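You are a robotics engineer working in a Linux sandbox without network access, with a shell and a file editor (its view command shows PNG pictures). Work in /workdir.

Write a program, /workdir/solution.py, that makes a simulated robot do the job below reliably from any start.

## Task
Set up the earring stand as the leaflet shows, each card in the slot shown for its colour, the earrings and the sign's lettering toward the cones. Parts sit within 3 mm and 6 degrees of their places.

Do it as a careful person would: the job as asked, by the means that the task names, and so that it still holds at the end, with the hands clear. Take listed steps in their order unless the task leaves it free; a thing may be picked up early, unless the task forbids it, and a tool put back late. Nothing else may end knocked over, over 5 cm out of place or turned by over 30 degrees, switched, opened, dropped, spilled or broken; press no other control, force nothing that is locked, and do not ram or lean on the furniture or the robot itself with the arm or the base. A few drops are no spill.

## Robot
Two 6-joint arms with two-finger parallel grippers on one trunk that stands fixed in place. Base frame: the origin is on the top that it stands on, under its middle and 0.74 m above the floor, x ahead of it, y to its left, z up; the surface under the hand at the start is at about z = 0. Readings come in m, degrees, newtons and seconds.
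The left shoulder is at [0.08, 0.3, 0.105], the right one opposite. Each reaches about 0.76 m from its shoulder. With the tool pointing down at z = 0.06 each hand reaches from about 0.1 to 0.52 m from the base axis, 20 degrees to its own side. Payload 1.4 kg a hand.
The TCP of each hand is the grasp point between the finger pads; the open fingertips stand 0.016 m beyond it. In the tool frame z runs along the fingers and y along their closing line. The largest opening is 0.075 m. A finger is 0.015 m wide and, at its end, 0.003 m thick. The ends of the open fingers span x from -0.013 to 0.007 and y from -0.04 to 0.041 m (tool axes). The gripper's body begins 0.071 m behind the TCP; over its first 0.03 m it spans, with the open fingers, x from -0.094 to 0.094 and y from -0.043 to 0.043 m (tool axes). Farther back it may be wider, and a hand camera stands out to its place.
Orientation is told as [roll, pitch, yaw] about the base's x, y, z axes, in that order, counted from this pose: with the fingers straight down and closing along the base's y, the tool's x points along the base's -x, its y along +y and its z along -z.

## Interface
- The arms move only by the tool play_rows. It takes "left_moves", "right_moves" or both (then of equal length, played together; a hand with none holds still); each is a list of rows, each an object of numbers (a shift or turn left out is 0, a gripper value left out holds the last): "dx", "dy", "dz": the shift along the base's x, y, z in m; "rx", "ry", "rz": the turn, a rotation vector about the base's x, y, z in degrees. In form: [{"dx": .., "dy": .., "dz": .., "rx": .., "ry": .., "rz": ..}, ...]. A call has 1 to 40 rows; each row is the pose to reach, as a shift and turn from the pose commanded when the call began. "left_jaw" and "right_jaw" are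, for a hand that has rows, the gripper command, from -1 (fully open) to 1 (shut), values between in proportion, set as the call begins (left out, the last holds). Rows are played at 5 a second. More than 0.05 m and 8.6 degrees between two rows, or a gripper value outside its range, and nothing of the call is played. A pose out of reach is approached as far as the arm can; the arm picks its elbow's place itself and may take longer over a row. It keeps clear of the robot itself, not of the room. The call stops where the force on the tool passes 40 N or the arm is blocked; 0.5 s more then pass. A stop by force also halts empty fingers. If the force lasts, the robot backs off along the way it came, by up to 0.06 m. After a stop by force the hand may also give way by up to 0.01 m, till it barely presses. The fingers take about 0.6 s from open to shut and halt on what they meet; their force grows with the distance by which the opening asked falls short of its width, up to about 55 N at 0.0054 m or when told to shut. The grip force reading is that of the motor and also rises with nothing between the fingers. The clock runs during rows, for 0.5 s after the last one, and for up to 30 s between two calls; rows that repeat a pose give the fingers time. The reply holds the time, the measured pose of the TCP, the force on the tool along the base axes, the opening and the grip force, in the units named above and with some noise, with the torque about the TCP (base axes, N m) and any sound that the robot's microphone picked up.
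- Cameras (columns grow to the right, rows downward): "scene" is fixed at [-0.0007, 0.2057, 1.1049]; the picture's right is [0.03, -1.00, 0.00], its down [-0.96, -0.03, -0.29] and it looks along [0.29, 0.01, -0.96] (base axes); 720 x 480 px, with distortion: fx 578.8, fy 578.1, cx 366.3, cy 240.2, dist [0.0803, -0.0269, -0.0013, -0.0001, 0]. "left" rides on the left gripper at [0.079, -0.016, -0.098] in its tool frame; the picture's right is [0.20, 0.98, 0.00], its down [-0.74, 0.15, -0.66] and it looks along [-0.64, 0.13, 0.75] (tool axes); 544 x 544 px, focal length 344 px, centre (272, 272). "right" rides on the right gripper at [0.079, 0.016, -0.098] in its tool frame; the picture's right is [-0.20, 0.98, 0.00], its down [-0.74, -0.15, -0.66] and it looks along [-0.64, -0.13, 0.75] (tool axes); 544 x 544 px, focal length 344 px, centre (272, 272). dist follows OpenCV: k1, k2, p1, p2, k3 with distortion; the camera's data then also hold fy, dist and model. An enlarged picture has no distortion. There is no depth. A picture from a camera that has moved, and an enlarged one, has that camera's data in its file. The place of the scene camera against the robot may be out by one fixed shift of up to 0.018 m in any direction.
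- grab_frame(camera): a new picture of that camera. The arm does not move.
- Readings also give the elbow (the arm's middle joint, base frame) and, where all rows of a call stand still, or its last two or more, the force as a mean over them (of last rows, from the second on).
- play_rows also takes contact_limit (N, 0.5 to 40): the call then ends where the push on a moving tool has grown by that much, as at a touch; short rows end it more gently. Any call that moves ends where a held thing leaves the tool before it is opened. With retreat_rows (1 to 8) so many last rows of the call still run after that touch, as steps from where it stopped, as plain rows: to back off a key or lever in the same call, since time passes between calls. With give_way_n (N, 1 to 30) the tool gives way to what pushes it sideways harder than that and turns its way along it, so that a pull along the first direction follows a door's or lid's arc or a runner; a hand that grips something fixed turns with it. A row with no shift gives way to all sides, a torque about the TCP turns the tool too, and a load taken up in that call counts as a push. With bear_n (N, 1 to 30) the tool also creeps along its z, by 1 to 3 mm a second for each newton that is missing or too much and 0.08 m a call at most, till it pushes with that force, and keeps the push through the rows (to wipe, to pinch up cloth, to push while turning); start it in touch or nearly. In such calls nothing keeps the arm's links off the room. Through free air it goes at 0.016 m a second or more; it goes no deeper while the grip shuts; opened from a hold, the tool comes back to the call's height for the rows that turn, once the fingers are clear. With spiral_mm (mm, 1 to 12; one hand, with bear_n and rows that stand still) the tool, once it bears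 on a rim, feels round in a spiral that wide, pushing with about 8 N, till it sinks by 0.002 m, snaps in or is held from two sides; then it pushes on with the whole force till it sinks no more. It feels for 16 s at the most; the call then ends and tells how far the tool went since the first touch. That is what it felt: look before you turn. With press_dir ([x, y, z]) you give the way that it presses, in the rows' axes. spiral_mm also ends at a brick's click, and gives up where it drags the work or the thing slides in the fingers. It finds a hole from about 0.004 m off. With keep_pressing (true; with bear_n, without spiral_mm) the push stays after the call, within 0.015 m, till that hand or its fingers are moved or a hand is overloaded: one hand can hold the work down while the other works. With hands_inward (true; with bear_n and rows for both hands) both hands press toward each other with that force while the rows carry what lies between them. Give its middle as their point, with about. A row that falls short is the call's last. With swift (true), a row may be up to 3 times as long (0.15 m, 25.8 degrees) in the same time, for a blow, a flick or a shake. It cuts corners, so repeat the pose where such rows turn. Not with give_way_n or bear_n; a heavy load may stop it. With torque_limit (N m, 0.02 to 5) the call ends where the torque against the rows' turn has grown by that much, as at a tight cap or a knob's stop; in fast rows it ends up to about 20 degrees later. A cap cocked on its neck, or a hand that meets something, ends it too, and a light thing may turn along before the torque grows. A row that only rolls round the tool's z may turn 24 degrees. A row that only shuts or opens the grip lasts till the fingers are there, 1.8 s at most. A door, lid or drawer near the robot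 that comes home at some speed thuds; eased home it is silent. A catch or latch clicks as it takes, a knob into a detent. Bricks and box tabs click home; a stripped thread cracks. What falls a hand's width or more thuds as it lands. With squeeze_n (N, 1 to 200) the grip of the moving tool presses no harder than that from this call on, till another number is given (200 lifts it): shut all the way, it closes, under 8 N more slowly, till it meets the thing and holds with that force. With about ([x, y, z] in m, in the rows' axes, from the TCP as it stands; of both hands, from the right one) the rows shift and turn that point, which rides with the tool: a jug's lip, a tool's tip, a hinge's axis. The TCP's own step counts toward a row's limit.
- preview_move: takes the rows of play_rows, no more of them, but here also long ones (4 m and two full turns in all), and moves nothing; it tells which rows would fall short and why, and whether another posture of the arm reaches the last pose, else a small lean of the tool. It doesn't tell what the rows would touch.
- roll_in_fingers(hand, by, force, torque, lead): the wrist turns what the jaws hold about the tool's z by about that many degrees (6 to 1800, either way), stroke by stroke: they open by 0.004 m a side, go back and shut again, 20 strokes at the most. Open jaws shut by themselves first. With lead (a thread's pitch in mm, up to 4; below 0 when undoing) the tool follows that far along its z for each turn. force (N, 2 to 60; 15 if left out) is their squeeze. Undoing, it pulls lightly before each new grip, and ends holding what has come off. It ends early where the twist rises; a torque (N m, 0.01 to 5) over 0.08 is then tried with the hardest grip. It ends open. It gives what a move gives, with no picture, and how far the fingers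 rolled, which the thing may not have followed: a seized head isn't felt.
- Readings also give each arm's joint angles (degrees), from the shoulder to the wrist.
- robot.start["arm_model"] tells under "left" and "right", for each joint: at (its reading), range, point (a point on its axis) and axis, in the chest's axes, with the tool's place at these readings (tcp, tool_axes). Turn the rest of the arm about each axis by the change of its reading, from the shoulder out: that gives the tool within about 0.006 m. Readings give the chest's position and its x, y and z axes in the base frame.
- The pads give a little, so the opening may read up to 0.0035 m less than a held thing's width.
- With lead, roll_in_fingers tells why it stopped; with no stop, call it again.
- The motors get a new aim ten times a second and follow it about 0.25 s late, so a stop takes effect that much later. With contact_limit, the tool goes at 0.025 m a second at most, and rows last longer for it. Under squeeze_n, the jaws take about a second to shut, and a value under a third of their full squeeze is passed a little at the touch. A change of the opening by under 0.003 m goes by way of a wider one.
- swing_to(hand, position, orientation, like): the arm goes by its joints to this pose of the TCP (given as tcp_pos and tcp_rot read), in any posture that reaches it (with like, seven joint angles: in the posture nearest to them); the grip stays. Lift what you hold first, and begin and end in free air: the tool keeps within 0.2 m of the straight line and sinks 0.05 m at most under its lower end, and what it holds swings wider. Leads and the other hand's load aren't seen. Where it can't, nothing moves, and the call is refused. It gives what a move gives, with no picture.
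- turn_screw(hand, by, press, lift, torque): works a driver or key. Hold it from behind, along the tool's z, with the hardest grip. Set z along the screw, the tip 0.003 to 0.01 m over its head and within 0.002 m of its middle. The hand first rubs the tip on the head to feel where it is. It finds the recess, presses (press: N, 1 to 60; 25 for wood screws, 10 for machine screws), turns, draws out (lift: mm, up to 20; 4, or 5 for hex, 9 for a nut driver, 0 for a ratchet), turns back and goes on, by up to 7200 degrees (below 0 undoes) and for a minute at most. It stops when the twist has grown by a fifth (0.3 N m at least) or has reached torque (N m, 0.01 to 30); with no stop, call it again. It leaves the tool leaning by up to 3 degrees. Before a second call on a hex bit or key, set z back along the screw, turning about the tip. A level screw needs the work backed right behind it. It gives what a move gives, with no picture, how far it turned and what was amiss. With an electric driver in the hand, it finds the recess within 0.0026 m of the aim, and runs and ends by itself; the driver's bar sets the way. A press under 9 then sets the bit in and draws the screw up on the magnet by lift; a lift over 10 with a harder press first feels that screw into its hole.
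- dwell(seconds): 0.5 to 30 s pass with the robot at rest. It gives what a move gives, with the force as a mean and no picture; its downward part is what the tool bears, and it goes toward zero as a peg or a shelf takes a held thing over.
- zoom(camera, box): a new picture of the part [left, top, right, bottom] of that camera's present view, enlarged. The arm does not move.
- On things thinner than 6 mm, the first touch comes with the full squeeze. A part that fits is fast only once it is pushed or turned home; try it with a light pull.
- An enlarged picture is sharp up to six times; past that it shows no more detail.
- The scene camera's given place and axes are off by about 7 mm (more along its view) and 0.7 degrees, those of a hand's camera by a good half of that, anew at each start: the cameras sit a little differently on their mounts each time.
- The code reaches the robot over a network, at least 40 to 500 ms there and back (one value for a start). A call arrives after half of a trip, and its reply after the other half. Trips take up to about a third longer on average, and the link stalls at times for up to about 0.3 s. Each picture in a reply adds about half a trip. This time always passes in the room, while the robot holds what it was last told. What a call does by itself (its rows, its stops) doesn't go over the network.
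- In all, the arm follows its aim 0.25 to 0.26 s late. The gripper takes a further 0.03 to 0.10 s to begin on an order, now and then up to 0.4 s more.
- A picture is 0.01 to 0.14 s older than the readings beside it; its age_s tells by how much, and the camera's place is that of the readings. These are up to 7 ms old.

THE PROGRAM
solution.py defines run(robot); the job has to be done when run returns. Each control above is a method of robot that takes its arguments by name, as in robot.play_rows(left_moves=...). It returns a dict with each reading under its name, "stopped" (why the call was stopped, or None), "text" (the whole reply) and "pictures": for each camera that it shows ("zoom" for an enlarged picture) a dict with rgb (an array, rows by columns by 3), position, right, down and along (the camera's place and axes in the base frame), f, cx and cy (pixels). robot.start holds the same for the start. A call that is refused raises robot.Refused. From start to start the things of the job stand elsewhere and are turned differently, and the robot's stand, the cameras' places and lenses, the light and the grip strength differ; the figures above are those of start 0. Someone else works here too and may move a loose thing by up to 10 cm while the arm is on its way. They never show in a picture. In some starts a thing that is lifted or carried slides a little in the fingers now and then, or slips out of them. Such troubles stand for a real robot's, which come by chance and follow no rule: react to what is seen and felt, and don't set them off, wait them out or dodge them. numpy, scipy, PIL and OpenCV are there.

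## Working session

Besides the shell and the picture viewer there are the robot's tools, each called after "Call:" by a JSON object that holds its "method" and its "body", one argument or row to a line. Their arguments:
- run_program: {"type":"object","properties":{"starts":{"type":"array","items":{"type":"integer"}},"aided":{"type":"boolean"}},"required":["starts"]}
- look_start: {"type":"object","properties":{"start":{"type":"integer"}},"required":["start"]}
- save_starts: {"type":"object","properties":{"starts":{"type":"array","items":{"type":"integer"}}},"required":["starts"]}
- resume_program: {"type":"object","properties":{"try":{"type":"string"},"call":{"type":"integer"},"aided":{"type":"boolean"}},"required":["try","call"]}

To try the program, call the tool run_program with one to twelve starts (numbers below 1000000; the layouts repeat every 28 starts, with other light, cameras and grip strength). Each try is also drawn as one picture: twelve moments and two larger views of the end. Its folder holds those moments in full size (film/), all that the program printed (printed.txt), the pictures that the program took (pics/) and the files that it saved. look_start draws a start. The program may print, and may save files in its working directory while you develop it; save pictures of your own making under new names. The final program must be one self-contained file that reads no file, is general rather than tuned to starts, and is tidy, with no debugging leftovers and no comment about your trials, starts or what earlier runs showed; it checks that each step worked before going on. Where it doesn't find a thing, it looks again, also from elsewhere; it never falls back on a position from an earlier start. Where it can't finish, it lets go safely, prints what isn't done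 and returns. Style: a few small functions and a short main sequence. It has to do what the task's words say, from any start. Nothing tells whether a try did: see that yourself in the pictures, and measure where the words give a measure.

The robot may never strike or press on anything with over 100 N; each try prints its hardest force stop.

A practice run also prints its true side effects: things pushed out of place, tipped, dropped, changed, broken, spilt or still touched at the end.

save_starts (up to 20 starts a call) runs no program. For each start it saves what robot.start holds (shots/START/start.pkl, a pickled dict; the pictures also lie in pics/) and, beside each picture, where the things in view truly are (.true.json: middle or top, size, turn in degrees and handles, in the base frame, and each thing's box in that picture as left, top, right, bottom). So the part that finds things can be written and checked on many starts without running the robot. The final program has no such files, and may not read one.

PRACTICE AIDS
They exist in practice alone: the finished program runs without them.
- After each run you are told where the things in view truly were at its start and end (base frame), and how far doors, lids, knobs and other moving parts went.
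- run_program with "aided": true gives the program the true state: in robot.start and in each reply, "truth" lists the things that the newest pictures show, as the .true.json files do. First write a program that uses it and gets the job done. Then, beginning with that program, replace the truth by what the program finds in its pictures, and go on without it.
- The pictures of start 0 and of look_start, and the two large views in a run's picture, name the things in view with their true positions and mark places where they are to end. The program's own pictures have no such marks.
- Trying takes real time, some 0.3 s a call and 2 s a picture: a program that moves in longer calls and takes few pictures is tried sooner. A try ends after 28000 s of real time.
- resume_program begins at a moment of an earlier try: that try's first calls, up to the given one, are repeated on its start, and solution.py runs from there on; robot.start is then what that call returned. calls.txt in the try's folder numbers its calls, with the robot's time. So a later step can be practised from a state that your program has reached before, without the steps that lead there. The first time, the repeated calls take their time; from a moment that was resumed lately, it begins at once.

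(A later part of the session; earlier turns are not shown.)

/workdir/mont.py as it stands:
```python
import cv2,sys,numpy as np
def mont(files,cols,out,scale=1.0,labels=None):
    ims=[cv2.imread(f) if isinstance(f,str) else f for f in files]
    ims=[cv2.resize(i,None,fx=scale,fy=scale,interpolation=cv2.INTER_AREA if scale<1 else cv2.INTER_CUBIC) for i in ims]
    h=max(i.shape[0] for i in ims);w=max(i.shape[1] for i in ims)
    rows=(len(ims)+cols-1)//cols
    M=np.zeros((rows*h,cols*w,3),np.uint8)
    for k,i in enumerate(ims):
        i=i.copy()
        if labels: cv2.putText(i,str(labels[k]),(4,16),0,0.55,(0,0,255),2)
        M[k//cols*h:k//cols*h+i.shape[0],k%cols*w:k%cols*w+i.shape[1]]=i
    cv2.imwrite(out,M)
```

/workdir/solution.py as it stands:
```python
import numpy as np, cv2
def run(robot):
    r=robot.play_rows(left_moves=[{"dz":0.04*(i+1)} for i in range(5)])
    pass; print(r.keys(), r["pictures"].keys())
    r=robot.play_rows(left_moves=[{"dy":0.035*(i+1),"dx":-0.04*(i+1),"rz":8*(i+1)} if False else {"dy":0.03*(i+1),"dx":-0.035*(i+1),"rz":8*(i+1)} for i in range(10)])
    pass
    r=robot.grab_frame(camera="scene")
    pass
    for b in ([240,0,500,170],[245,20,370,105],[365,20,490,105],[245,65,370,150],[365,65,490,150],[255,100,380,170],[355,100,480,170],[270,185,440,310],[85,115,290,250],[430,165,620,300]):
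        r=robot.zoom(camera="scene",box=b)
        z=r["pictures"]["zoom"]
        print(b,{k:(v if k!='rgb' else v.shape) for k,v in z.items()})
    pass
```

View /workdir/v/a.png

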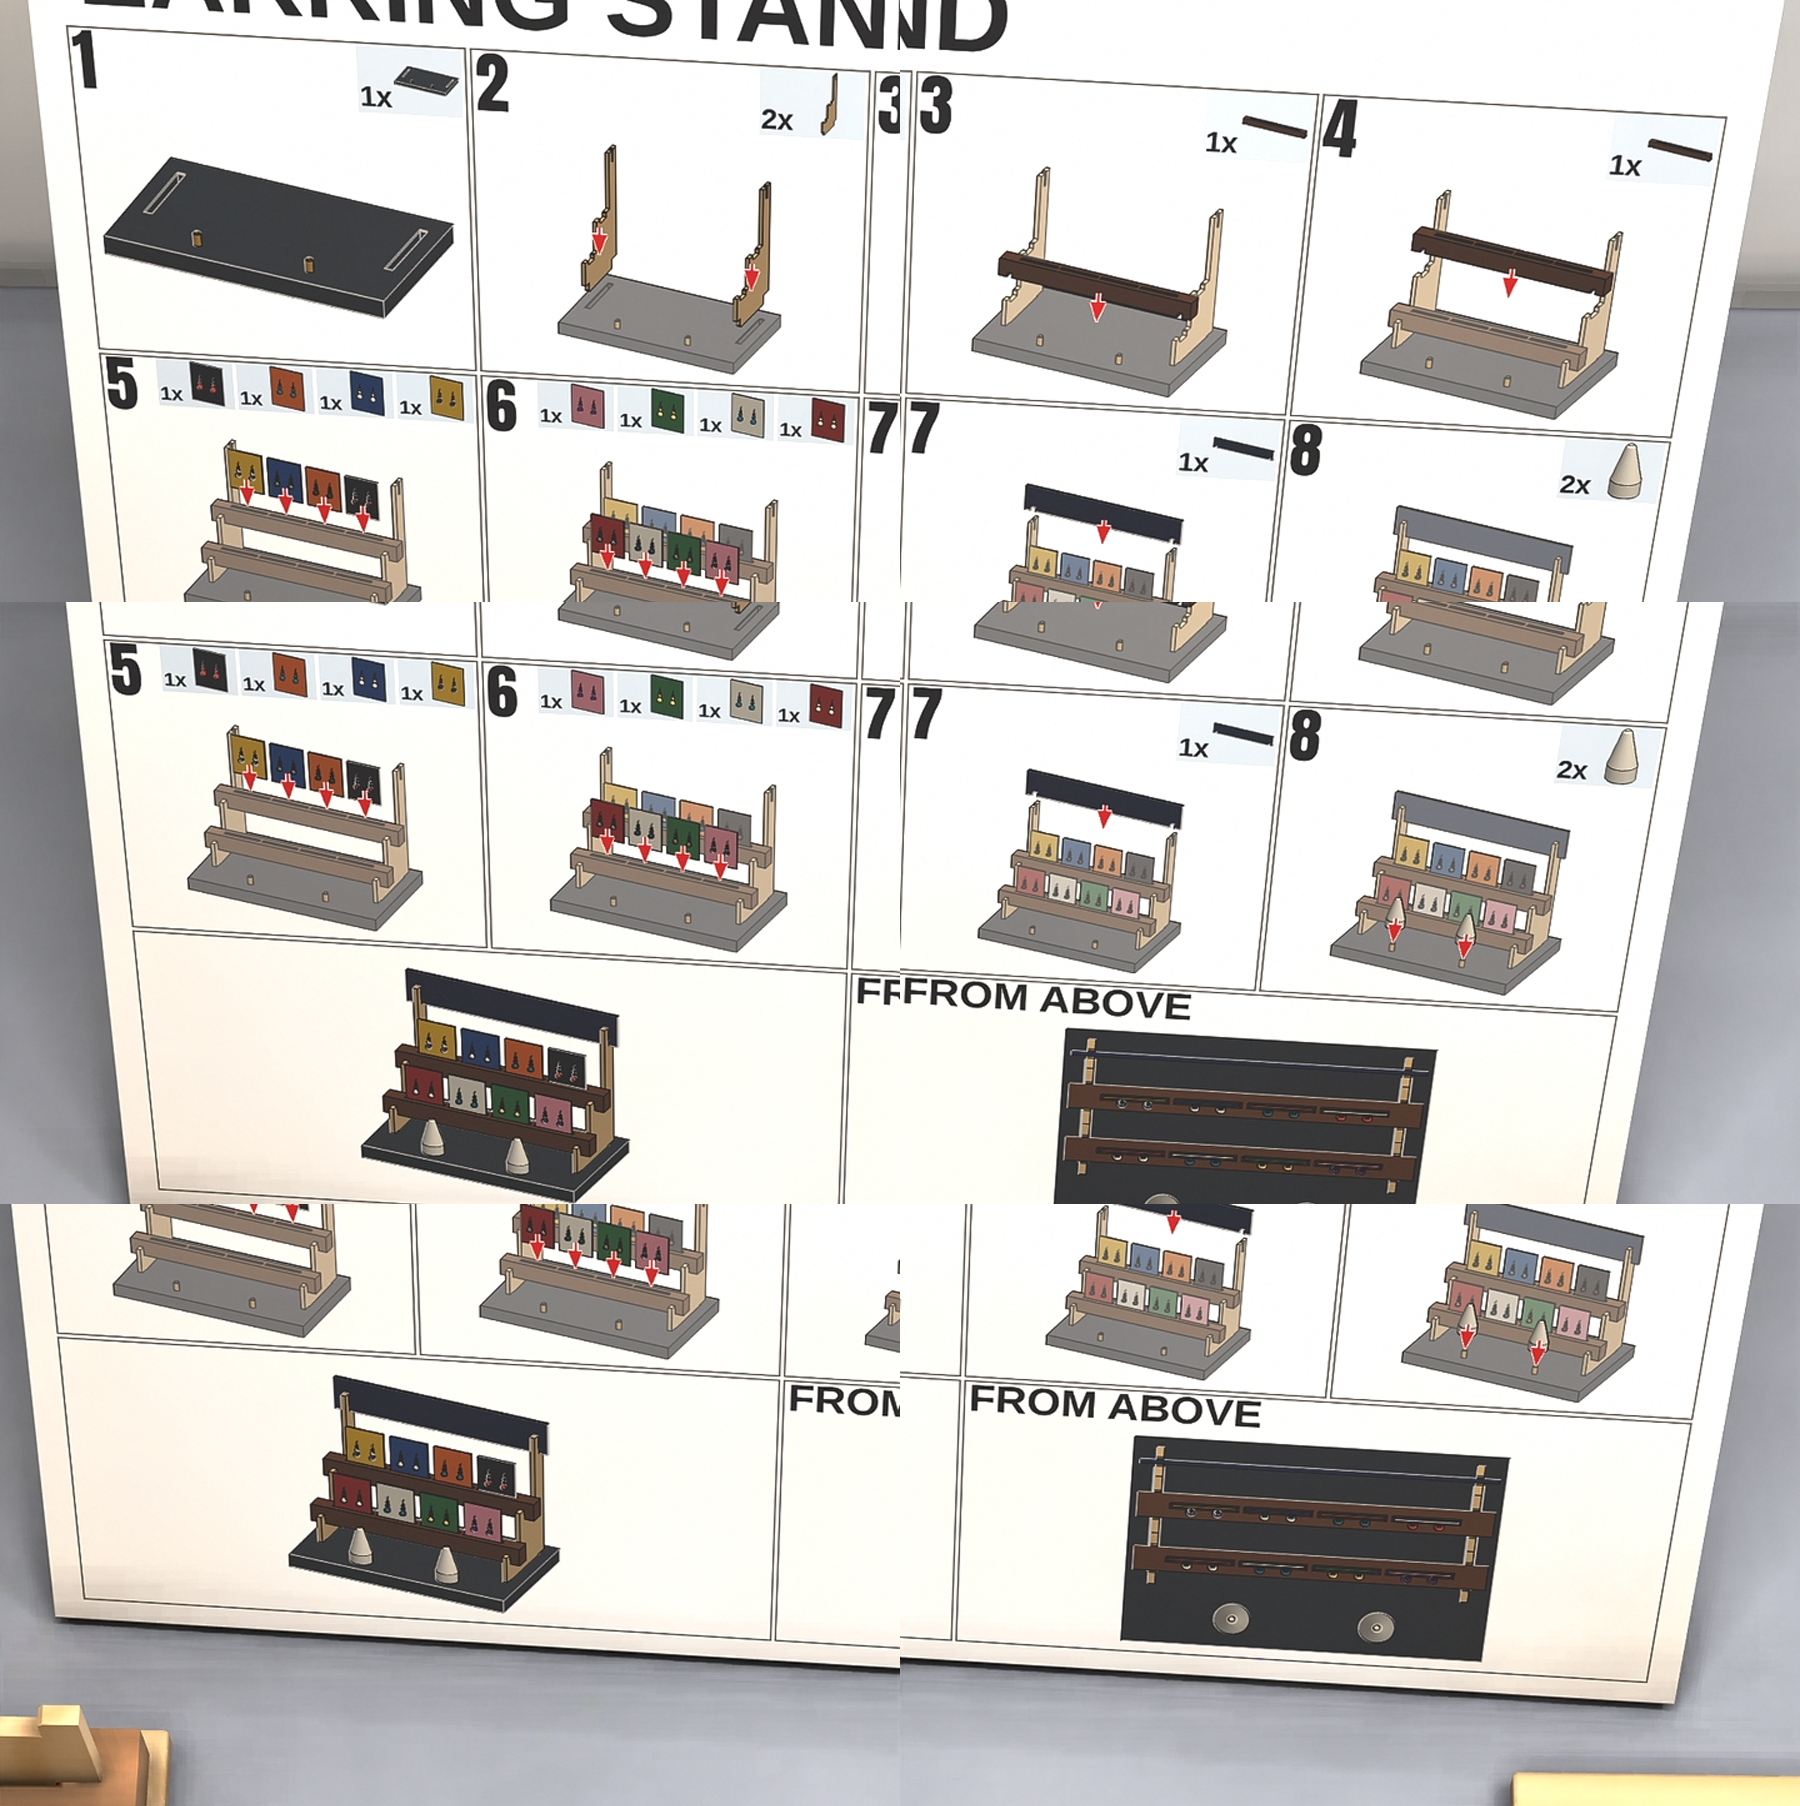

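View /workdir/v/b.png

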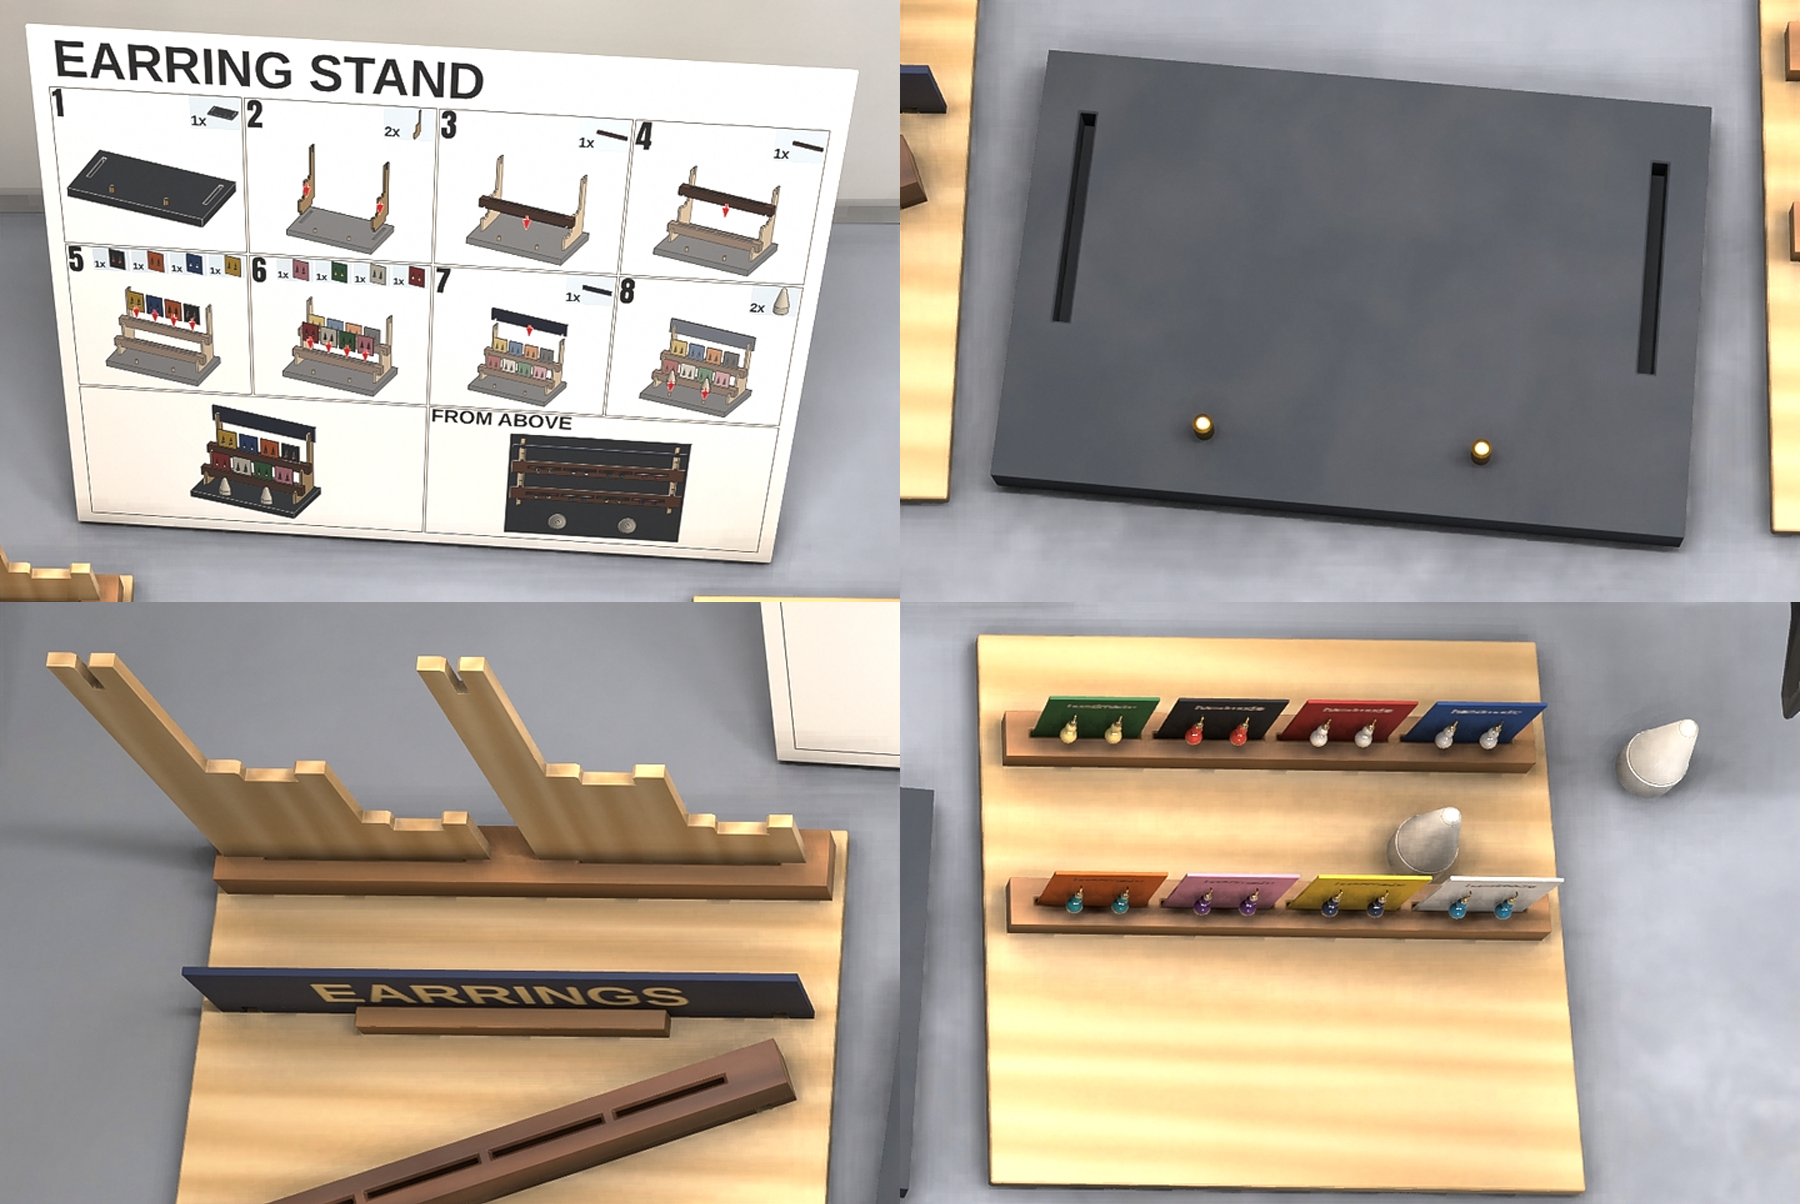

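View /workdir/runs/004_start0/film.png

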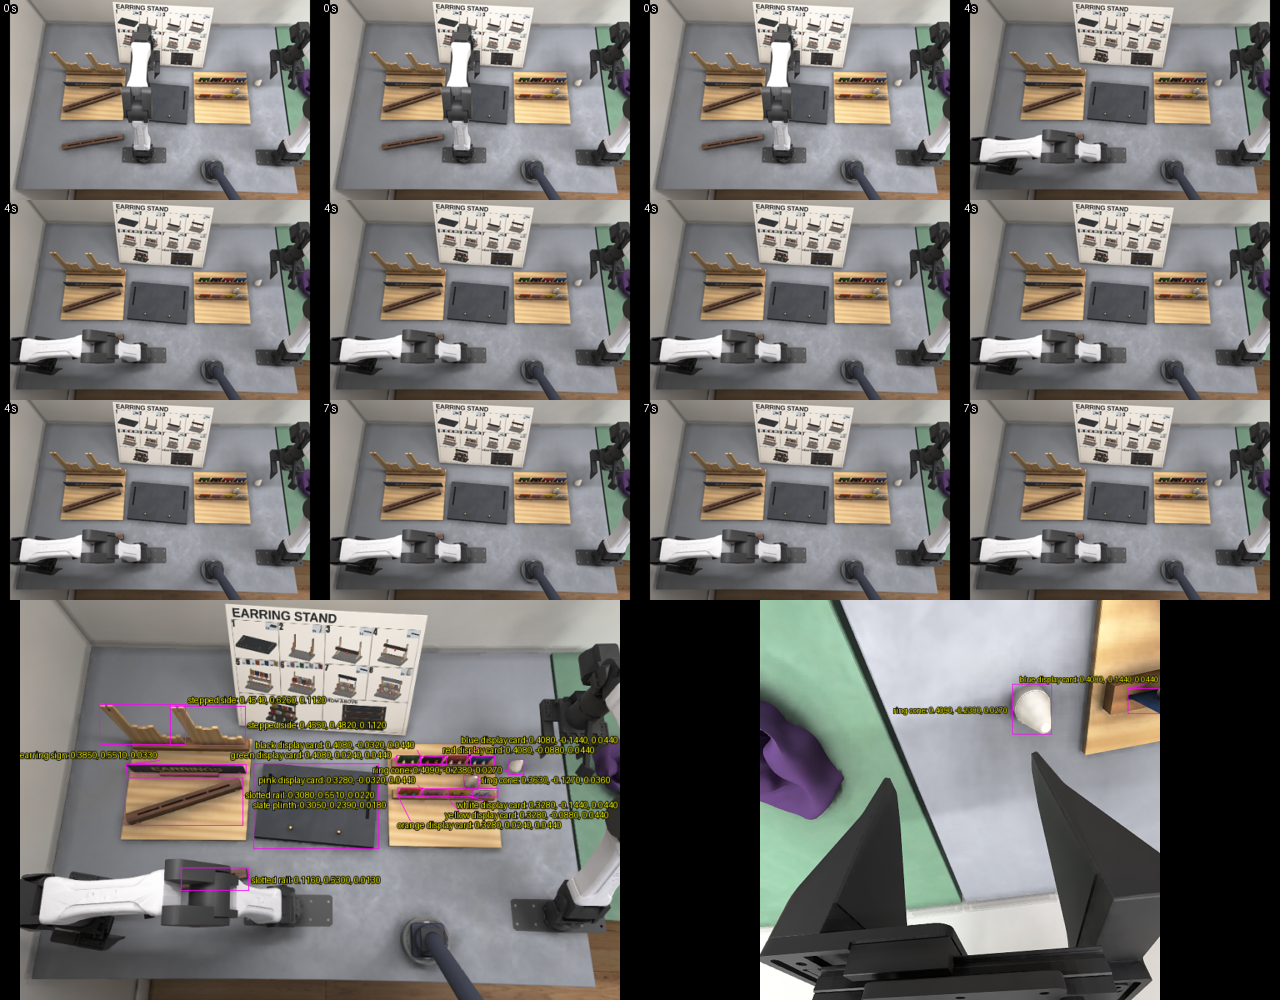

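```bash
mkdir -p /workdir/dev && cd /workdir && mv mont.py dev/
cat > dev/kin.py <<'E'
import numpy as np, cv2
from scipy.spatial.transform import Rotation as Rot
RAD=np.pi/180
SIDE={"left":1,"right":-1}
def rot(axis,deg):
    a=np.asarray(deg,float)*RAD; c,s=np.cos(a),np.sin(a)
    i,j={"x":(1,2),"y":(2,0),"z":(0,1)}[axis]
    T=np.zeros(a.shape+(4,4))+np.eye(4)
    T[...,i,i]=c;T[...,j,j]=c;T[...,j,i]=s;T[...,i,j]=-s
    return T
def shift(x=0,y=0,z=0):
    x,y,z=np.broadcast_arrays(x,y,z)
    T=np.zeros(x.shape+(4,4))+np.eye(4)
    T[...,0,3]=x;T[...,1,3]=y;T[...,2,3]=z
    return T
inv=np.linalg.inv
DOWN=np.diag([-1.,1,-1,1])
def pose(p,rpy):
    return shift(*p)@rot("z",rpy[2])@rot("y",rpy[1])@rot("x",rpy[0])@DOWN
L1,L2,L3,L4,L5=0.264,0.2523,0.074,0.165,0.044
QLO=np.array([-148,-88,2,-88,-88,-118.]);QHI=np.array([148,118,175,88,88,118.])
def links(hand,q):
    q=np.asarray(q,float)
    a=shift(0.06,0.3*SIDE[hand],0.105)@rot("z",q[...,0])@shift(0.02)@rot("y",q[...,1])
    b=a@shift(z=L1)@rot("y",q[...,2]-103.76)
    c=b@shift(L2)@rot("y",q[...,3]-76.24)
    d=c@shift(z=-L3)@rot("x",q[...,4])@rot("z",q[...,5])@DOWN
    return a,b,c,d,d@shift(L5,0,L4)
def fk(hand,q): return links(hand,q)[-1]
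def ik(hand,T):
    W=(T@shift(-L5,0,-L4))[...,:3,3]-[0.06,0.3*SIDE[hand],0.105]
    az=np.arctan2(W[...,1],W[...,0])/RAD
    M=rot("z",-az)@T@DOWN
    pitch=np.arctan2(M[...,0,2],M[...,2,2]); q5=-np.arcsin(np.clip(M[...,1,2],-1,1))/RAD; q6=np.arctan2(M[...,1,0],M[...,1,1])/RAD
    r=np.hypot(W[...,0],W[...,1])-0.02+L3*np.sin(pitch); h=W[...,2]+L3*np.cos(pitch)
    c=(r*r+h*h-L1**2-L2**2)/(2*L1*L2)
    bend=np.where(abs(c)<=1,np.arccos(np.clip(c,-1,1)),np.nan)
    q2=(np.arctan2(r,h)-np.arctan2(L2*np.sin(bend),L1+L2*np.cos(bend)))/RAD
    q3=bend/RAD+13.76
    return np.stack([az,q2,q3,pitch/RAD+180-q2-q3,q5,q6],-1)
def joints(hand,r):
    a=r[hand+"_joint angles"];s=SIDE[hand]
    return np.array([-s*a[0],a[1],a[3],a[4],s*(a[5]-90),s*a[6]])
def tcp(hand,r): return pose(r[hand+"_tcp_pos"],r[hand+"_tcp_rot"])
def diff(A,B):
    "shift, rotvec(deg) from A to B in base axes"
    return np.r_[B[:3,3]-A[:3,3],Rot.from_matrix(B[:3,:3]@A[:3,:3].T).as_rotvec()/RAD]
def campose(p):
    T=np.eye(4);T[:3,:3]=Rot.from_matrix(np.array([p["right"],p["down"],p["along"]]).T).as_matrix();T[:3,3]=p["position"];return T
def margin(q): return np.nan_to_num(np.minimum(q-QLO,QHI-q).min(-1),nan=-99)
def play(robot,hand,A,path,**kw):
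    "path: list of poses; relative to A"
    r=None
    for i in range(0,len(path),40):
        rows=[dict(zip(("dx","dy","dz","rx","ry","rz"),map(float,diff(A,T)))) for T in path[i:i+40]]
        r=robot.play_rows(**{hand+"_moves":rows},**kw); A=path[min(i+39,len(path)-1)]
        if r["stopped"]: print("STOP",r["stopped"]); break
    return r
def jpath(hand,qa,qb,step=0.035,ang=7):
    n=1
    while True:
        P=fk(hand,np.linspace(qa,qb,n+1)); d=np.array([diff(P[i],P[i+1]) for i in range(n)])
        if np.linalg.norm(d[:,:3],axis=1).max()<step and np.linalg.norm(d[:,3:],axis=1).max()<ang: return list(P[1:])
        n+=1+n//8
def lpath(A,B,step=0.03,ang=7):
    d=diff(A,B); n=int(max(np.linalg.norm(d[:3])/step,np.linalg.norm(d[3:])/ang))+1
    out=[]
    for t in np.arange(1,n+1)/n:
        T=A.copy();T[:3,3]+=t*d[:3];T[:3,:3]=Rot.from_rotvec(t*d[3:]*RAD).as_matrix()@A[:3,:3];out.append(T)
    return out
E
cd dev; python3 - <<'E'
from kin import *
import pickle
np.set_printoptions(precision=4,suppress=True,linewidth=150)
for s in (0,1,16,26):
  d=pickle.load(open(f'../shots/{s}/start.pkl','rb'))
  for h in SIDE:
    q=joints(h,d);T=tcp(h,d)
    print(q,ik(h,T)-q,diff(fk(h,q),T))
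    print((inv(T)@campose(d['pictures'][h]))[:3].T.ravel())
r={'left_tcp_pos':[0.0453, 0.5969, 0.146],'left_tcp_rot':[-0.1, 1.0, 79.7],'left_joint angles':[-91.1, 16.2, 0.0, 81.4, 83.4, 90.1, -11.4]}
print(diff(fk('left',joints('left',r)),tcp('left',r)))
# max height vs radius for tilts
for name,R in [('down',np.eye(4))]+[(f'out{t}',rot('y',-t)) for t in (15,30,45)]+[(f'side{t} camup',rot('z',90)@rot('y',t)) for t in (0,15,30,45,60)]+[(f'side{t} camdown',rot('z',90)@rot('y',-t)) for t in (15,30,45)]:
    o=[]
    for rr in np.arange(0.1,0.66,0.05):
        z=np.arange(0,0.5,0.005)
        m=margin(ik('left',shift(0.06+rr,0.3,z)@R@DOWN))>2
        o.append('%3d'%(z[m].max()*1000) if m.any() else '  -')
    print('%-16s'%name,' '.join(o))
E
```

```text
[-0.4 25.8 75.7 80.1 -0.2  0.4] [ 0.0093 -0.0444  0.3046 -0.2616 -0.0109 -0.0094] [-0.0001  0.     -0.0011 -0.0112 -0.0014  0.0002]
[ 0.2025  0.9793  0.0008 -0.7388  0.1533 -0.6563 -0.6428  0.1323  0.7545  0.0786 -0.0165 -0.0976]
[ 0.4 26.4 73.2 82.1  0.2 -0.3] [-0.0136 -0.0091  0.3279 -0.3198  0.0085  0.0137] [ 0.0001 -0.0001 -0.0014  0.0089 -0.001  -0.0001]
[-0.2039  0.979   0.0002 -0.7377 -0.1536 -0.6574 -0.6436 -0.1342  0.7535  0.0793  0.0171 -0.0978]
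[-12.   25.6  74.3  81.2  -0.3  12. ] [ 0.0143 -0.0162  0.306  -0.2367 -0.047  -0.0167] [-0.0002  0.     -0.0012 -0.0353  0.0617 -0.0015]
[ 0.2027  0.9792 -0.0007 -0.7382  0.1523 -0.6572 -0.6434  0.1337  0.7537  0.0792 -0.0158 -0.0974]
[ 0.4 26.3 71.9 82.9 -0.6 -0.3] [-0.0401 -0.0251  0.3334 -0.2046  0.0075 -0.0598] [-0.0004 -0.0002 -0.0012  0.0057  0.1032 -0.1001]
[-0.2019  0.9794 -0.0001 -0.7381 -0.1522 -0.6573 -0.6438 -0.1326  0.7536  0.0779  0.0162 -0.0979]
[-0.5  4.8 98.3 78.1 -0.2  0.4] [ 0.0286 -0.1074  0.2916 -0.2855 -0.0071 -0.0286] [-0.0001  0.0001 -0.0009 -0.0086 -0.1014  0.0001]
[ 0.2021  0.9794 -0.0005 -0.7387  0.1521 -0.6567 -0.6431  0.1331  0.7542  0.0782 -0.0166 -0.0969]
[ 0.4 26.4 73.4 81.8  0.3 -0.3] [-0.0265 -0.0949  0.3475 -0.254   0.0076  0.0266] [-0.0003 -0.0002 -0.0009  0.0084 -0.0015 -0.0001]
[-0.2044  0.9789  0.0006 -0.7382 -0.1538 -0.6568 -0.6428 -0.1347  0.7541  0.0773  0.0169 -0.0968]
[ 34.1   6.6 100.3  73.    0.  -34.2] [-0.011  -0.0572  0.2811 -0.2629  0.0265  0.0111] [-0.0001 -0.0001 -0.001   0.0438 -0.0174  0.0001]
[ 0.202   0.9794 -0.0006 -0.7389  0.152  -0.6565 -0.6428  0.133   0.7544  0.0779 -0.0162 -0.0977]
[ 0.4 26.3 73.3 82.   0.2 -0.4] [-0.0556  0.0367  0.3529 -0.2908  0.0102  0.0558] [-0.0001 -0.0003 -0.0017  0.0112  0.0986 -0.0002]
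[-0.2039  0.979   0.0007 -0.7379 -0.1532 -0.6572 -0.6433 -0.1346  0.7537  0.0813  0.0164 -0.0959]
[-0.     -0.0001 -0.0014 -0.     -0.0004  0.0017]
down             140 160 170 170 160 140 105  45   -   -   -   -
out15            170 200 220 230 230 215 195 160  95   -   -   -
out30            210 255 280 295 300 295 275 250 200 130  10   -
out45            275 325 350 365 370 370 355 330 290 240 170  60
side0 camup      115 145 160 170 170 155 135  95  30   -   -   -
side15 camup     110 140 155 165 165 155 130  95  20   -   -   -
side30 camup     105 125 145 155 155 145 120  80   -   -   -   -
side45 camup     100 110 125 135 130 120 100  50   -   -   -   -
side60 camup      90  95 100 100  90  75  35   -   -   -   -   -
side15 camdown   105 135 155 165 165 150 130  90  30   -   -   -
side30 camdown     - 110 135 145 145 140 115  80  15   -   -   -
side45 camdown     -   -   - 110 115 110  90  50   -   -   -   -
```

```bash
cd /workdir/dev; sed -i 's/0.074,0.165,0.044/0.074,0.1662,0.044/' kin.py; cat >> kin.py <<'E'
def project(p,X):
    T=campose(p);c=(np.asarray(X)-T[:3,3])@T[:3,:3];x=c[...,0]/c[...,2];y=c[...,1]/c[...,2]
    if 'dist' in p:
        k1,k2,p1,p2,k3=p['dist'];r=x*x+y*y;g=1+k1*r+k2*r*r+k3*r**3
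        x,y=x*g+2*p1*x*y+p2*(r+2*x*x),y*g+p1*(r+2*y*y)+2*p2*x*y
    return np.stack([p['f']*x+p['cx'],p.get('fy',p['f'])*y+p['cy']],-1)
def zoomat(robot,cam,pic,X,rad):
    u=project(pic,X);s=rad*pic['f']/np.linalg.norm(np.asarray(X)-pic['position'])
    h,w=pic['rgb'].shape[:2]
    b=[max(0,u[0]-s*w/h),max(0,u[1]-s),min(w,u[0]+s*w/h),min(h,u[1]+s)]
    return robot.zoom(camera=cam,box=[int(v) for v in b])['pictures']['zoom']
E
cat > e1.py <<'E'
import pickle
def run(robot):
    r=robot.start;h='right';sc=r['pictures']['scene'];C=sc['position'];out=[]
    q=joints(h,r)
    def go(T):
        nonlocal q,r
        q2=ik(h,T);print(q2)
        r=play(robot,h,fk(h,q),jpath(h,q,q2));q=q2
    go(pose([0.36,-0.35,0.2],[0,-25,0]))
    P=np.array([0.30,-0.42,0.25])
    v=P-C;v/=np.linalg.norm(v)
    rng=np.random.default_rng(0)
    for ax,jaw in ((1,-1),(0,-1),(0,1)):
        best=None
        for sg in (1,-1):
          for a in range(0,360,10):
            e=np.cross(v,[0,0,1]);e/=np.linalg.norm(e);f=np.cross(v,e)
            z=np.cos(a*RAD)*e+np.sin(a*RAD)*f
            T=np.eye(4);T[:3,2]=z
            if ax==1:T[:3,1]=sg*v;T[:3,0]=np.cross(sg*v,z)
            else:T[:3,0]=sg*v;T[:3,1]=np.cross(z,sg*v)
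            T[:3,3]=P+0.08*z
            m=margin(ik(h,T))+20*z[1]*-1
            if margin(ik(h,T))>5 and (best is None or m>best[0]):best=(m,T)
        go(best[1])
        r=robot.play_rows(right_moves=[{}]*4,right_jaw=jaw)
        T=tcp(h,r)
        out.append((T,ax,zoomat(robot,'scene',sc,(T@[0,0,-0.09,1])[:3],0.15),robot.grab_frame(camera=h)['pictures'][h]))
    pickle.dump(out,open('e1.pkl','wb'))
E
cat kin.py e1.py > ../solution.py
```

```text
(no output)
```

Call:
{"method": "run_program", "body": {
  "starts": [32]
}}

```text
start 32: the program ran to its end; ended at 15 s after 13 calls; force stops 0; side effects: none; picture: runs/005_start32/film.png
truly, at the start (base frame, m): slate plinth middle [0.332, 0.171, 0.018], turned -166.0 degrees; stepped side middle [0.4, 0.571, 0.112], turned 7.0 degrees; slotted rail middle [0.495, 0.529, 0.013], turned -82.0 degrees; ring cone middle [0.223, -0.166, 0.036], turned 19.0 degrees; stepped side middle [0.419, 0.428, 0.112], turned 7.0 degrees; slotted rail middle [0.198, 0.532, 0.022], turned -117.0 degrees; ring cone middle [0.276, 0.003, 0.027], turned 11.0 degrees; red display card middle [0.408, -0.188, 0.044], turned -90.0 degrees; white display card middle [0.328, -0.244, 0.044], turned -90.0 degrees; green display card middle [0.408, -0.076, 0.044], turned -90.0 degrees; pink display card middle [0.328, -0.132, 0.044], turned -90.0 degrees; blue display card middle [0.408, -0.244, 0.044], turned -90.0 degrees; orange display card middle [0.328, -0.076, 0.044], turned -90.0 degrees; black display card middle [0.408, -0.132, 0.044], turned -90.0 degrees; earring sign middle [0.34, 0.488, 0.033], turned -83.0 degrees; card board middle [0.339, -0.16, 0.012], turned -90.0 degrees
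truly, at the end (base frame, m): slate plinth middle [0.332, 0.171, 0.018], turned -166.0 degrees; stepped side middle [0.4, 0.571, 0.112], turned 7.0 degrees; slotted rail middle [0.495, 0.529, 0.013], turned -82.0 degrees; stepped side middle [0.419, 0.428, 0.112], turned 7.0 degrees; slotted rail middle [0.198, 0.532, 0.022], turned -117.0 degrees; ring cone middle [0.276, 0.003, 0.027], turned 11.0 degrees; red display card middle [0.408, -0.188, 0.044], turned -90.0 degrees; white display card middle [0.328, -0.244, 0.044], turned -90.0 degrees; green display card middle [0.408, -0.076, 0.044], turned -90.0 degrees; pink display card middle [0.328, -0.132, 0.044], turned -90.0 degrees; yellow display card middle [0.328, -0.188, 0.044], turned -90.0 degrees; blue display card middle [0.408, -0.244, 0.044], turned -90.0 degrees; orange display card middle [0.328, -0.076, 0.044], turned -90.0 degrees; black display card middle [0.408, -0.132, 0.044], turned -90.0 degrees; earring sign middle [0.34, 0.488, 0.033], turned -83.0 degrees; rail board middle [0.303, 0.483, 0.014], turned -83.0 degrees
[-10.50523413  -4.2381637   92.3123768   67.29473216   4.41925069
   9.53997124]
[-13.59400252 -10.89883694 109.06686203  50.31575327 -56.83626117
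 -29.71350191]
[-15.22233715 -35.73401955 143.0106415    1.64105742 -60.02975766
 -85.09619203]
[-15.22233715 -35.73401955 143.0106415    1.64105742 -60.02975766
 -85.09619203]
```

```bash
cd /workdir/dev; ls ../runs/005_start32 ..; python3 - <<'E'
from kin import *
from mont import *
import pickle,glob
f=glob.glob('../**/e1.pkl',recursive=True)[0]
ims=[];hs=[]
for T,ax,z,hp in pickle.load(open(f,'rb')):
    # rectify onto tool plane, 2.5px/mm
    a,b=np.meshgrid(np.arange(-120,130,0.4),np.arange(-240,40,0.4))
    X=np.zeros(a.shape+(3,));X[...,1-ax]=a/1000;X[...,2]=b/1000
    if ax==0:X[...,0]=-0.02
    u=project(z,X@T[:3,:3].T+T[:3,3]).astype(np.float32)
    im=cv2.remap(z['rgb'][...,::-1].copy(),u[...,0],u[...,1],cv2.INTER_CUBIC)
    im=(255*(im/255.)**0.6).astype(np.uint8)
    for g in range(-240,140,20):
        for x,y,t in (((g+120)*2.5,690,g),(0,(g+240)*2.5,g)): cv2.putText(im,str(t),(int(x),int(y)),0,0.35,(0,0,255),1)
        for g2 in range(-120,140,20): cv2.circle(im,(int((g2+120)*2.5),int((g+240)*2.5)),1,(0,255,0),-1)
    ims.append(im);hs.append(hp['rgb'][...,::-1])
mont(ims,3,'../v/a.png')
E
```

```text
..:
dev
pics
runs
shots
solution.py
start0
v

../runs/005_start32:
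calls.txt
e1.pkl
film
film.png
pics
printed.txt
solution.py
```

View /workdir/v/a.png

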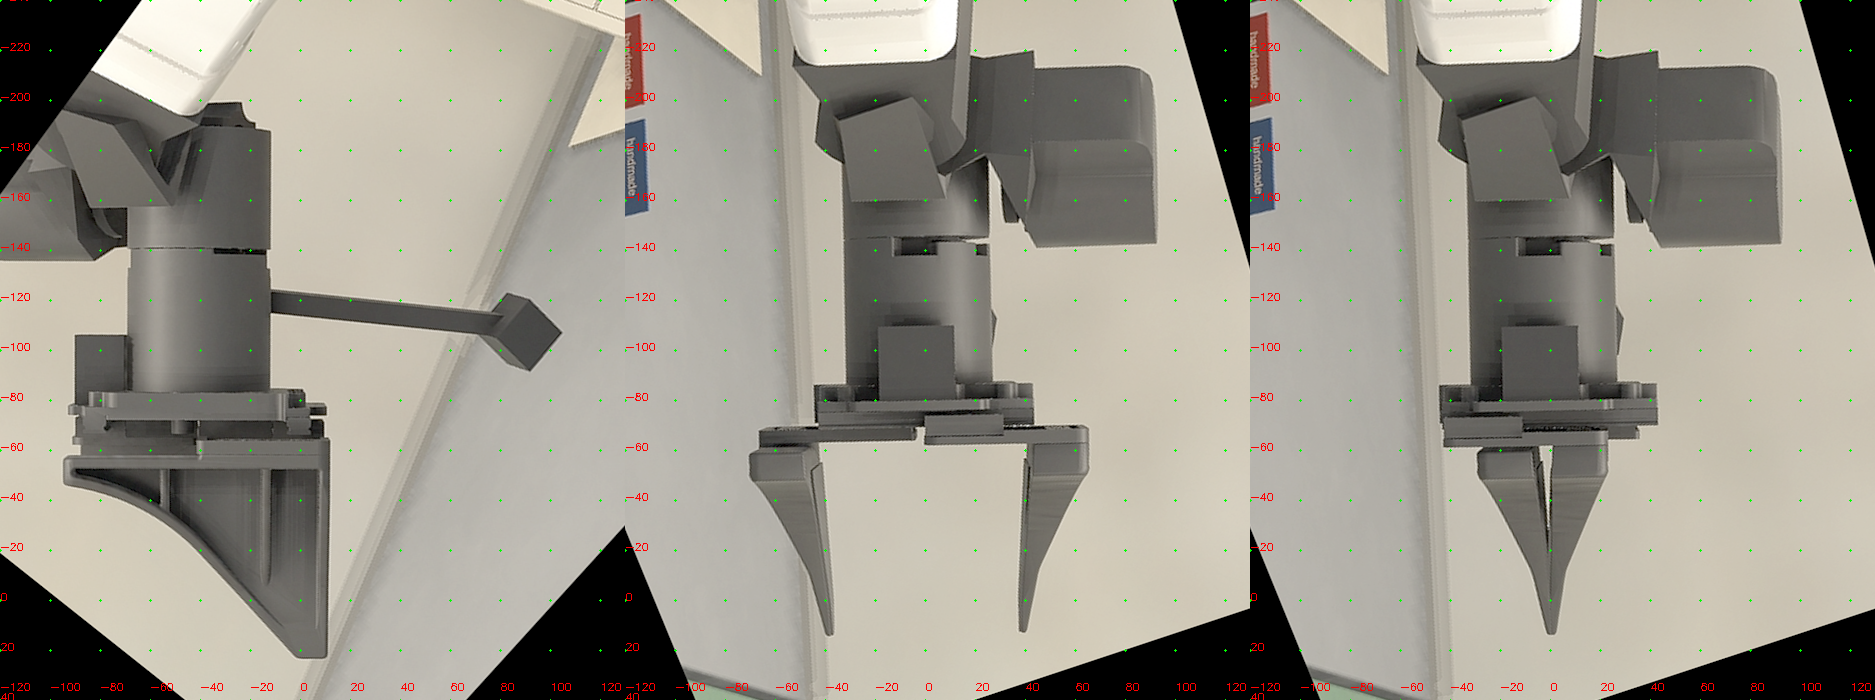

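```bash
cd /workdir/dev
cat > e2.py <<'E'
import pickle
def run(robot):
    r=robot.start;sc=r['pictures']['scene'];out={}
    Q={h:joints(h,r) for h in SIDE}
    def go(h,T):
        nonlocal r
        q2=ik(h,T);print(q2.round())
        r=play(robot,h,fk(h,Q[h]),jpath(h,Q[h],q2));Q[h]=q2
    go('left',pose([0.33,0.24,0.25],[0,-30,0]))
    go('left',pose([0.06,0.6,0.28],[0,-30,90]))
    go('right',pose([0.33,-0.3,0.25],[0,-30,0]))
    go('right',pose([0.06,-0.6,0.28],[0,-30,-90]))
    robot.grab_frame(camera='scene')
    for n,X,rad in (('side',[0.447,0.286,0.11],0.125),('sideb',[0.447,0.286,0.06],0.075),('sidet',[0.447,0.32,0.17],0.075),('sign',[0.377,0.28,0.03],0.075),('sign2',[0.377,0.355,0.03],0.11),('rail',[0.309,0.26,0.02],0.075),('pl',[0.294,0.043,0.02],0.11),('card',[0.33,-0.26,0.04],0.07),('cone',[0.155,-0.084,0.027],0.07)):
        out[n]=zoomat(robot,'scene',sc,X,rad)
    pickle.dump(out,open('e2.pkl','wb'))
E
cat kin.py e2.py > ../solution.py; python3 -c "
import json
for t in json.load(open('../shots/37/pics/000_scene.true.json'))['things']: print(t)
import glob
S={}
for f in sorted(glob.glob('../shots/*/pics/*.true.json')):
    for t in json.load(open(f))['things']:
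        if t['name'] not in S: S[t['name']]=t;
print([ (k,v['size']) for k,v in S.items()])
"
```

```text
{'name': 'slate plinth', 'centre': [0.294, 0.043, 0.018], 'size': [0.28, 0.184, 0.036], 'yaw': -92.0, 'tilt': 0, 'foot_top_z': [0.0, 0.036], 'box': [272, 258, 412, 336]}
{'name': 'stepped side', 'centre': [0.447, 0.43, 0.112], 'size': [0.006, 0.122, 0.201], 'yaw': 0.0, 'tilt': 0, 'foot_top_z': [0.011, 0.212], 'box': [258, 155, 295, 231]}
{'name': 'slotted rail', 'centre': [0.309, 0.355, 0.022], 'size': [0.27, 0.022, 0.026], 'yaw': -90.0, 'tilt': 0, 'foot_top_z': [0.009, 0.035], 'box': [220, 231, 299, 271]}
{'name': 'ring cone', 'centre': [0.155, -0.084, 0.027], 'size': [0.028, 0.027, 0.054], 'yaw': 11.0, 'tilt': 0, 'foot_top_z': [0.0, 0.054], 'box': [338, 318, 353, 348]}
{'name': 'stepped side', 'centre': [0.447, 0.286, 0.112], 'size': [0.006, 0.122, 0.201], 'yaw': 0.0, 'tilt': 0, 'foot_top_z': [0.011, 0.212], 'box': [296, 164, 335, 245]}
{'name': 'slotted rail', 'centre': [0.192, 0.347, 0.019], 'size': [0.27, 0.022, 0.026], 'yaw': 79.0, 'tilt': 10, 'foot_top_z': [0.0, 0.038], 'box': [207, 259, 255, 295]}
{'name': 'ring cone', 'centre': [0.461, -0.146, 0.036], 'size': [0.028, 0.027, 0.054], 'yaw': 123.0, 'tilt': 0, 'foot_top_z': [0.009, 0.063], 'box': [461, 269, 468, 277]}
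{'name': 'red display card', 'centre': [0.408, -0.288, 0.044], 'size': [0.048, 0.009, 0.064], 'yaw': -90.0, 'tilt': 4, 'foot_top_z': [0.012, 0.076], 'box': [500, 289, 524, 319]}
{'name': 'white display card', 'centre': [0.328, -0.344, 0.044], 'size': [0.048, 0.009, 0.064], 'yaw': -90.0, 'tilt': 4, 'foot_top_z': [0.012, 0.076], 'box': [505, 313, 531, 347]}
{'name': 'green display card', 'centre': [0.408, -0.176, 0.044], 'size': [0.048, 0.009, 0.064], 'yaw': -90.0, 'tilt': 4, 'foot_top_z': [0.012, 0.076], 'box': [453, 275, 474, 301]}
{'name': 'pink display card', 'centre': [0.328, -0.232, 0.044], 'size': [0.048, 0.009, 0.064], 'yaw': -90.0, 'tilt': 4, 'foot_top_z': [0.012, 0.076], 'box': [454, 295, 476, 326]}
{'name': 'yellow display card', 'centre': [0.328, -0.288, 0.044], 'size': [0.048, 0.009, 0.064], 'yaw': -90.0, 'tilt': 4, 'foot_top_z': [0.012, 0.076], 'box': [478, 304, 502, 336]}
{'name': 'blue display card', 'centre': [0.408, -0.344, 0.044], 'size': [0.048, 0.009, 0.064], 'yaw': -90.0, 'tilt': 4, 'foot_top_z': [0.012, 0.076], 'box': [526, 298, 552, 329]}
{'name': 'orange display card', 'centre': [0.328, -0.176, 0.044], 'size': [0.048, 0.009, 0.064], 'yaw': -90.0, 'tilt': 4, 'foot_top_z': [0.012, 0.076], 'box': [448, 301, 451, 318]}
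{'name': 'black display card', 'centre': [0.408, -0.232, 0.044], 'size': [0.048, 0.009, 0.064], 'yaw': -90.0, 'tilt': 4, 'foot_top_z': [0.012, 0.076], 'box': [476, 280, 498, 310]}
{'name': 'earring sign', 'centre': [0.377, 0.355, 0.033], 'size': [0.27, 0.004, 0.048], 'yaw': -90.0, 'tilt': 0, 'foot_top_z': [0.009, 0.057], 'box': [243, 218, 316, 260]}
[('slate plinth', [0.28, 0.184, 0.036]), ('stepped side', [0.006, 0.122, 0.201]), ('slotted rail', [0.27, 0.022, 0.026]), ('ring cone', [0.028, 0.027, 0.054]), ('red display card', [0.048, 0.009, 0.064]), ('white display card', [0.048, 0.009, 0.064]), ('green display card', [0.048, 0.009, 0.064]), ('pink display card', [0.048, 0.009, 0.064]), ('yellow display card', [0.048, 0.009, 0.064]), ('blue display card', [0.048, 0.009, 0.064]), ('orange display card', [0.048, 0.009, 0.064]), ('black display card', [0.048, 0.009, 0.064]), ('earring sign', [0.27, 0.004, 0.048]), ('card board', [0.26, 0.26, 0.023])]
```

Call:
{"method": "run_program", "body": {
  "starts": [37]
}}

```text
start 37: the program ran to its end; ended at 16 s after 14 calls; force stops 0; side effects: none; picture: runs/006_start37/film.png
truly, at the start (base frame, m): slate plinth middle [0.294, 0.043, 0.018], turned -92.0 degrees; stepped side middle [0.447, 0.43, 0.112], turned 0.0 degrees; slotted rail middle [0.309, 0.355, 0.022], turned -90.0 degrees; ring cone middle [0.155, -0.084, 0.027], turned 11.0 degrees; stepped side middle [0.447, 0.286, 0.112], turned 0.0 degrees; slotted rail middle [0.192, 0.347, 0.019], turned 79.0 degrees; ring cone middle [0.461, -0.146, 0.036], turned 123.0 degrees; red display card middle [0.408, -0.288, 0.044], turned -90.0 degrees; white display card middle [0.328, -0.344, 0.044], turned -90.0 degrees; green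 display card middle [0.408, -0.176, 0.044], turned -90.0 degrees; pink display card middle [0.328, -0.232, 0.044], turned -90.0 degrees; yellow display card middle [0.328, -0.288, 0.044], turned -90.0 degrees; blue display card middle [0.408, -0.344, 0.044], turned -90.0 degrees; orange display card middle [0.328, -0.176, 0.044], turned -90.0 degrees; black display card middle [0.408, -0.232, 0.044], turned -90.0 degrees; earring sign middle [0.377, 0.355, 0.033], turned -90.0 degrees
truly, at the end (base frame, m): slate plinth middle [0.294, 0.043, 0.018], turned -92.0 degrees; stepped side middle [0.447, 0.43, 0.112], turned 0.0 degrees; slotted rail middle [0.309, 0.355, 0.022], turned -90.0 degrees; ring cone middle [0.155, -0.084, 0.027], turned 11.0 degrees; stepped side middle [0.447, 0.286, 0.112], turned 0.0 degrees; slotted rail middle [0.192, 0.347, 0.019], turned 79.0 degrees; ring cone middle [0.461, -0.146, 0.036], turned 123.0 degrees; red display card middle [0.408, -0.288, 0.044], turned -90.0 degrees; white display card middle [0.328, -0.344, 0.044], turned -90.0 degrees; green display card middle [0.408, -0.176, 0.044], turned -90.0 degrees; pink display card middle [0.328, -0.232, 0.044], turned -90.0 degrees; yellow display card middle [0.328, -0.288, 0.044], turned -90.0 degrees; blue display card middle [0.408, -0.344, 0.044], turned -90.0 degrees; orange display card middle [0.328, -0.176, 0.044], turned -90.0 degrees; black display card middle [0.408, -0.232, 0.044], turned -90.0 degrees; earring sign middle [0.377, 0.355, 0.033], turned -90.0 degrees
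[-15. -10.  87.  74.   7.  13.]
[90. -2. 72. 80.  0.  0.]
[  0. -12.  88.  74.  -0.   0.]
[-90.  -2.  72.  80.  -0.  -0.]
```

```bash
cd /workdir/dev; cat > rect.py <<'E'
from kin import *
from mont import *
def rect(z,O,ea,eb,ar,br,s=5,grid=10,gam=1):
    "plane O+a*ea+b*eb, mm ranges; b upward"
    a,b=np.meshgrid(np.arange(ar[0],ar[1],1/s),np.arange(br[1],br[0],-1/s))
    X=np.array(O)+a[...,None]/1000*np.array(ea)+b[...,None]/1000*np.array(eb)
    u=project(z,X).astype(np.float32)
    im=cv2.remap(z['rgb'][...,::-1].copy(),u[...,0],u[...,1],cv2.INTER_CUBIC)
    im=(255*(im/255.)**gam).astype(np.uint8)
    for g in range(-400,400,grid):
        x=int((g-ar[0])*s);y=int((br[1]-g)*s)
        cv2.putText(im,str(g),(x-6,im.shape[0]-4),0,0.33,(0,0,255),1);cv2.putText(im,str(g),(0,y+3),0,0.33,(0,0,255),1)
        for g2 in range(-400,400,grid): cv2.circle(im,(x,int((br[1]-g2)*s)),1,(0,255,0),-1)
    return im
E
python3 - <<'E'
from rect import *
import pickle
o=pickle.load(open('../runs/006_start37/e2.pkl','rb'))
a=rect(o['side'],[0.444,0.286,0],[0,-1,0],[0,0,1],(-85,85),(-10,230),s=4.5)
M=np.zeros((1080,1500,3),np.uint8);M[:,:a.shape[1]]=a
M[:482,780:]=o['sign'][ 'rgb'][...,::-1];M[500:982,780:]=o['card']['rgb'][...,::-1]
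cv2.imwrite('../v/a.png',M)
E
```

```text
(no output)
```

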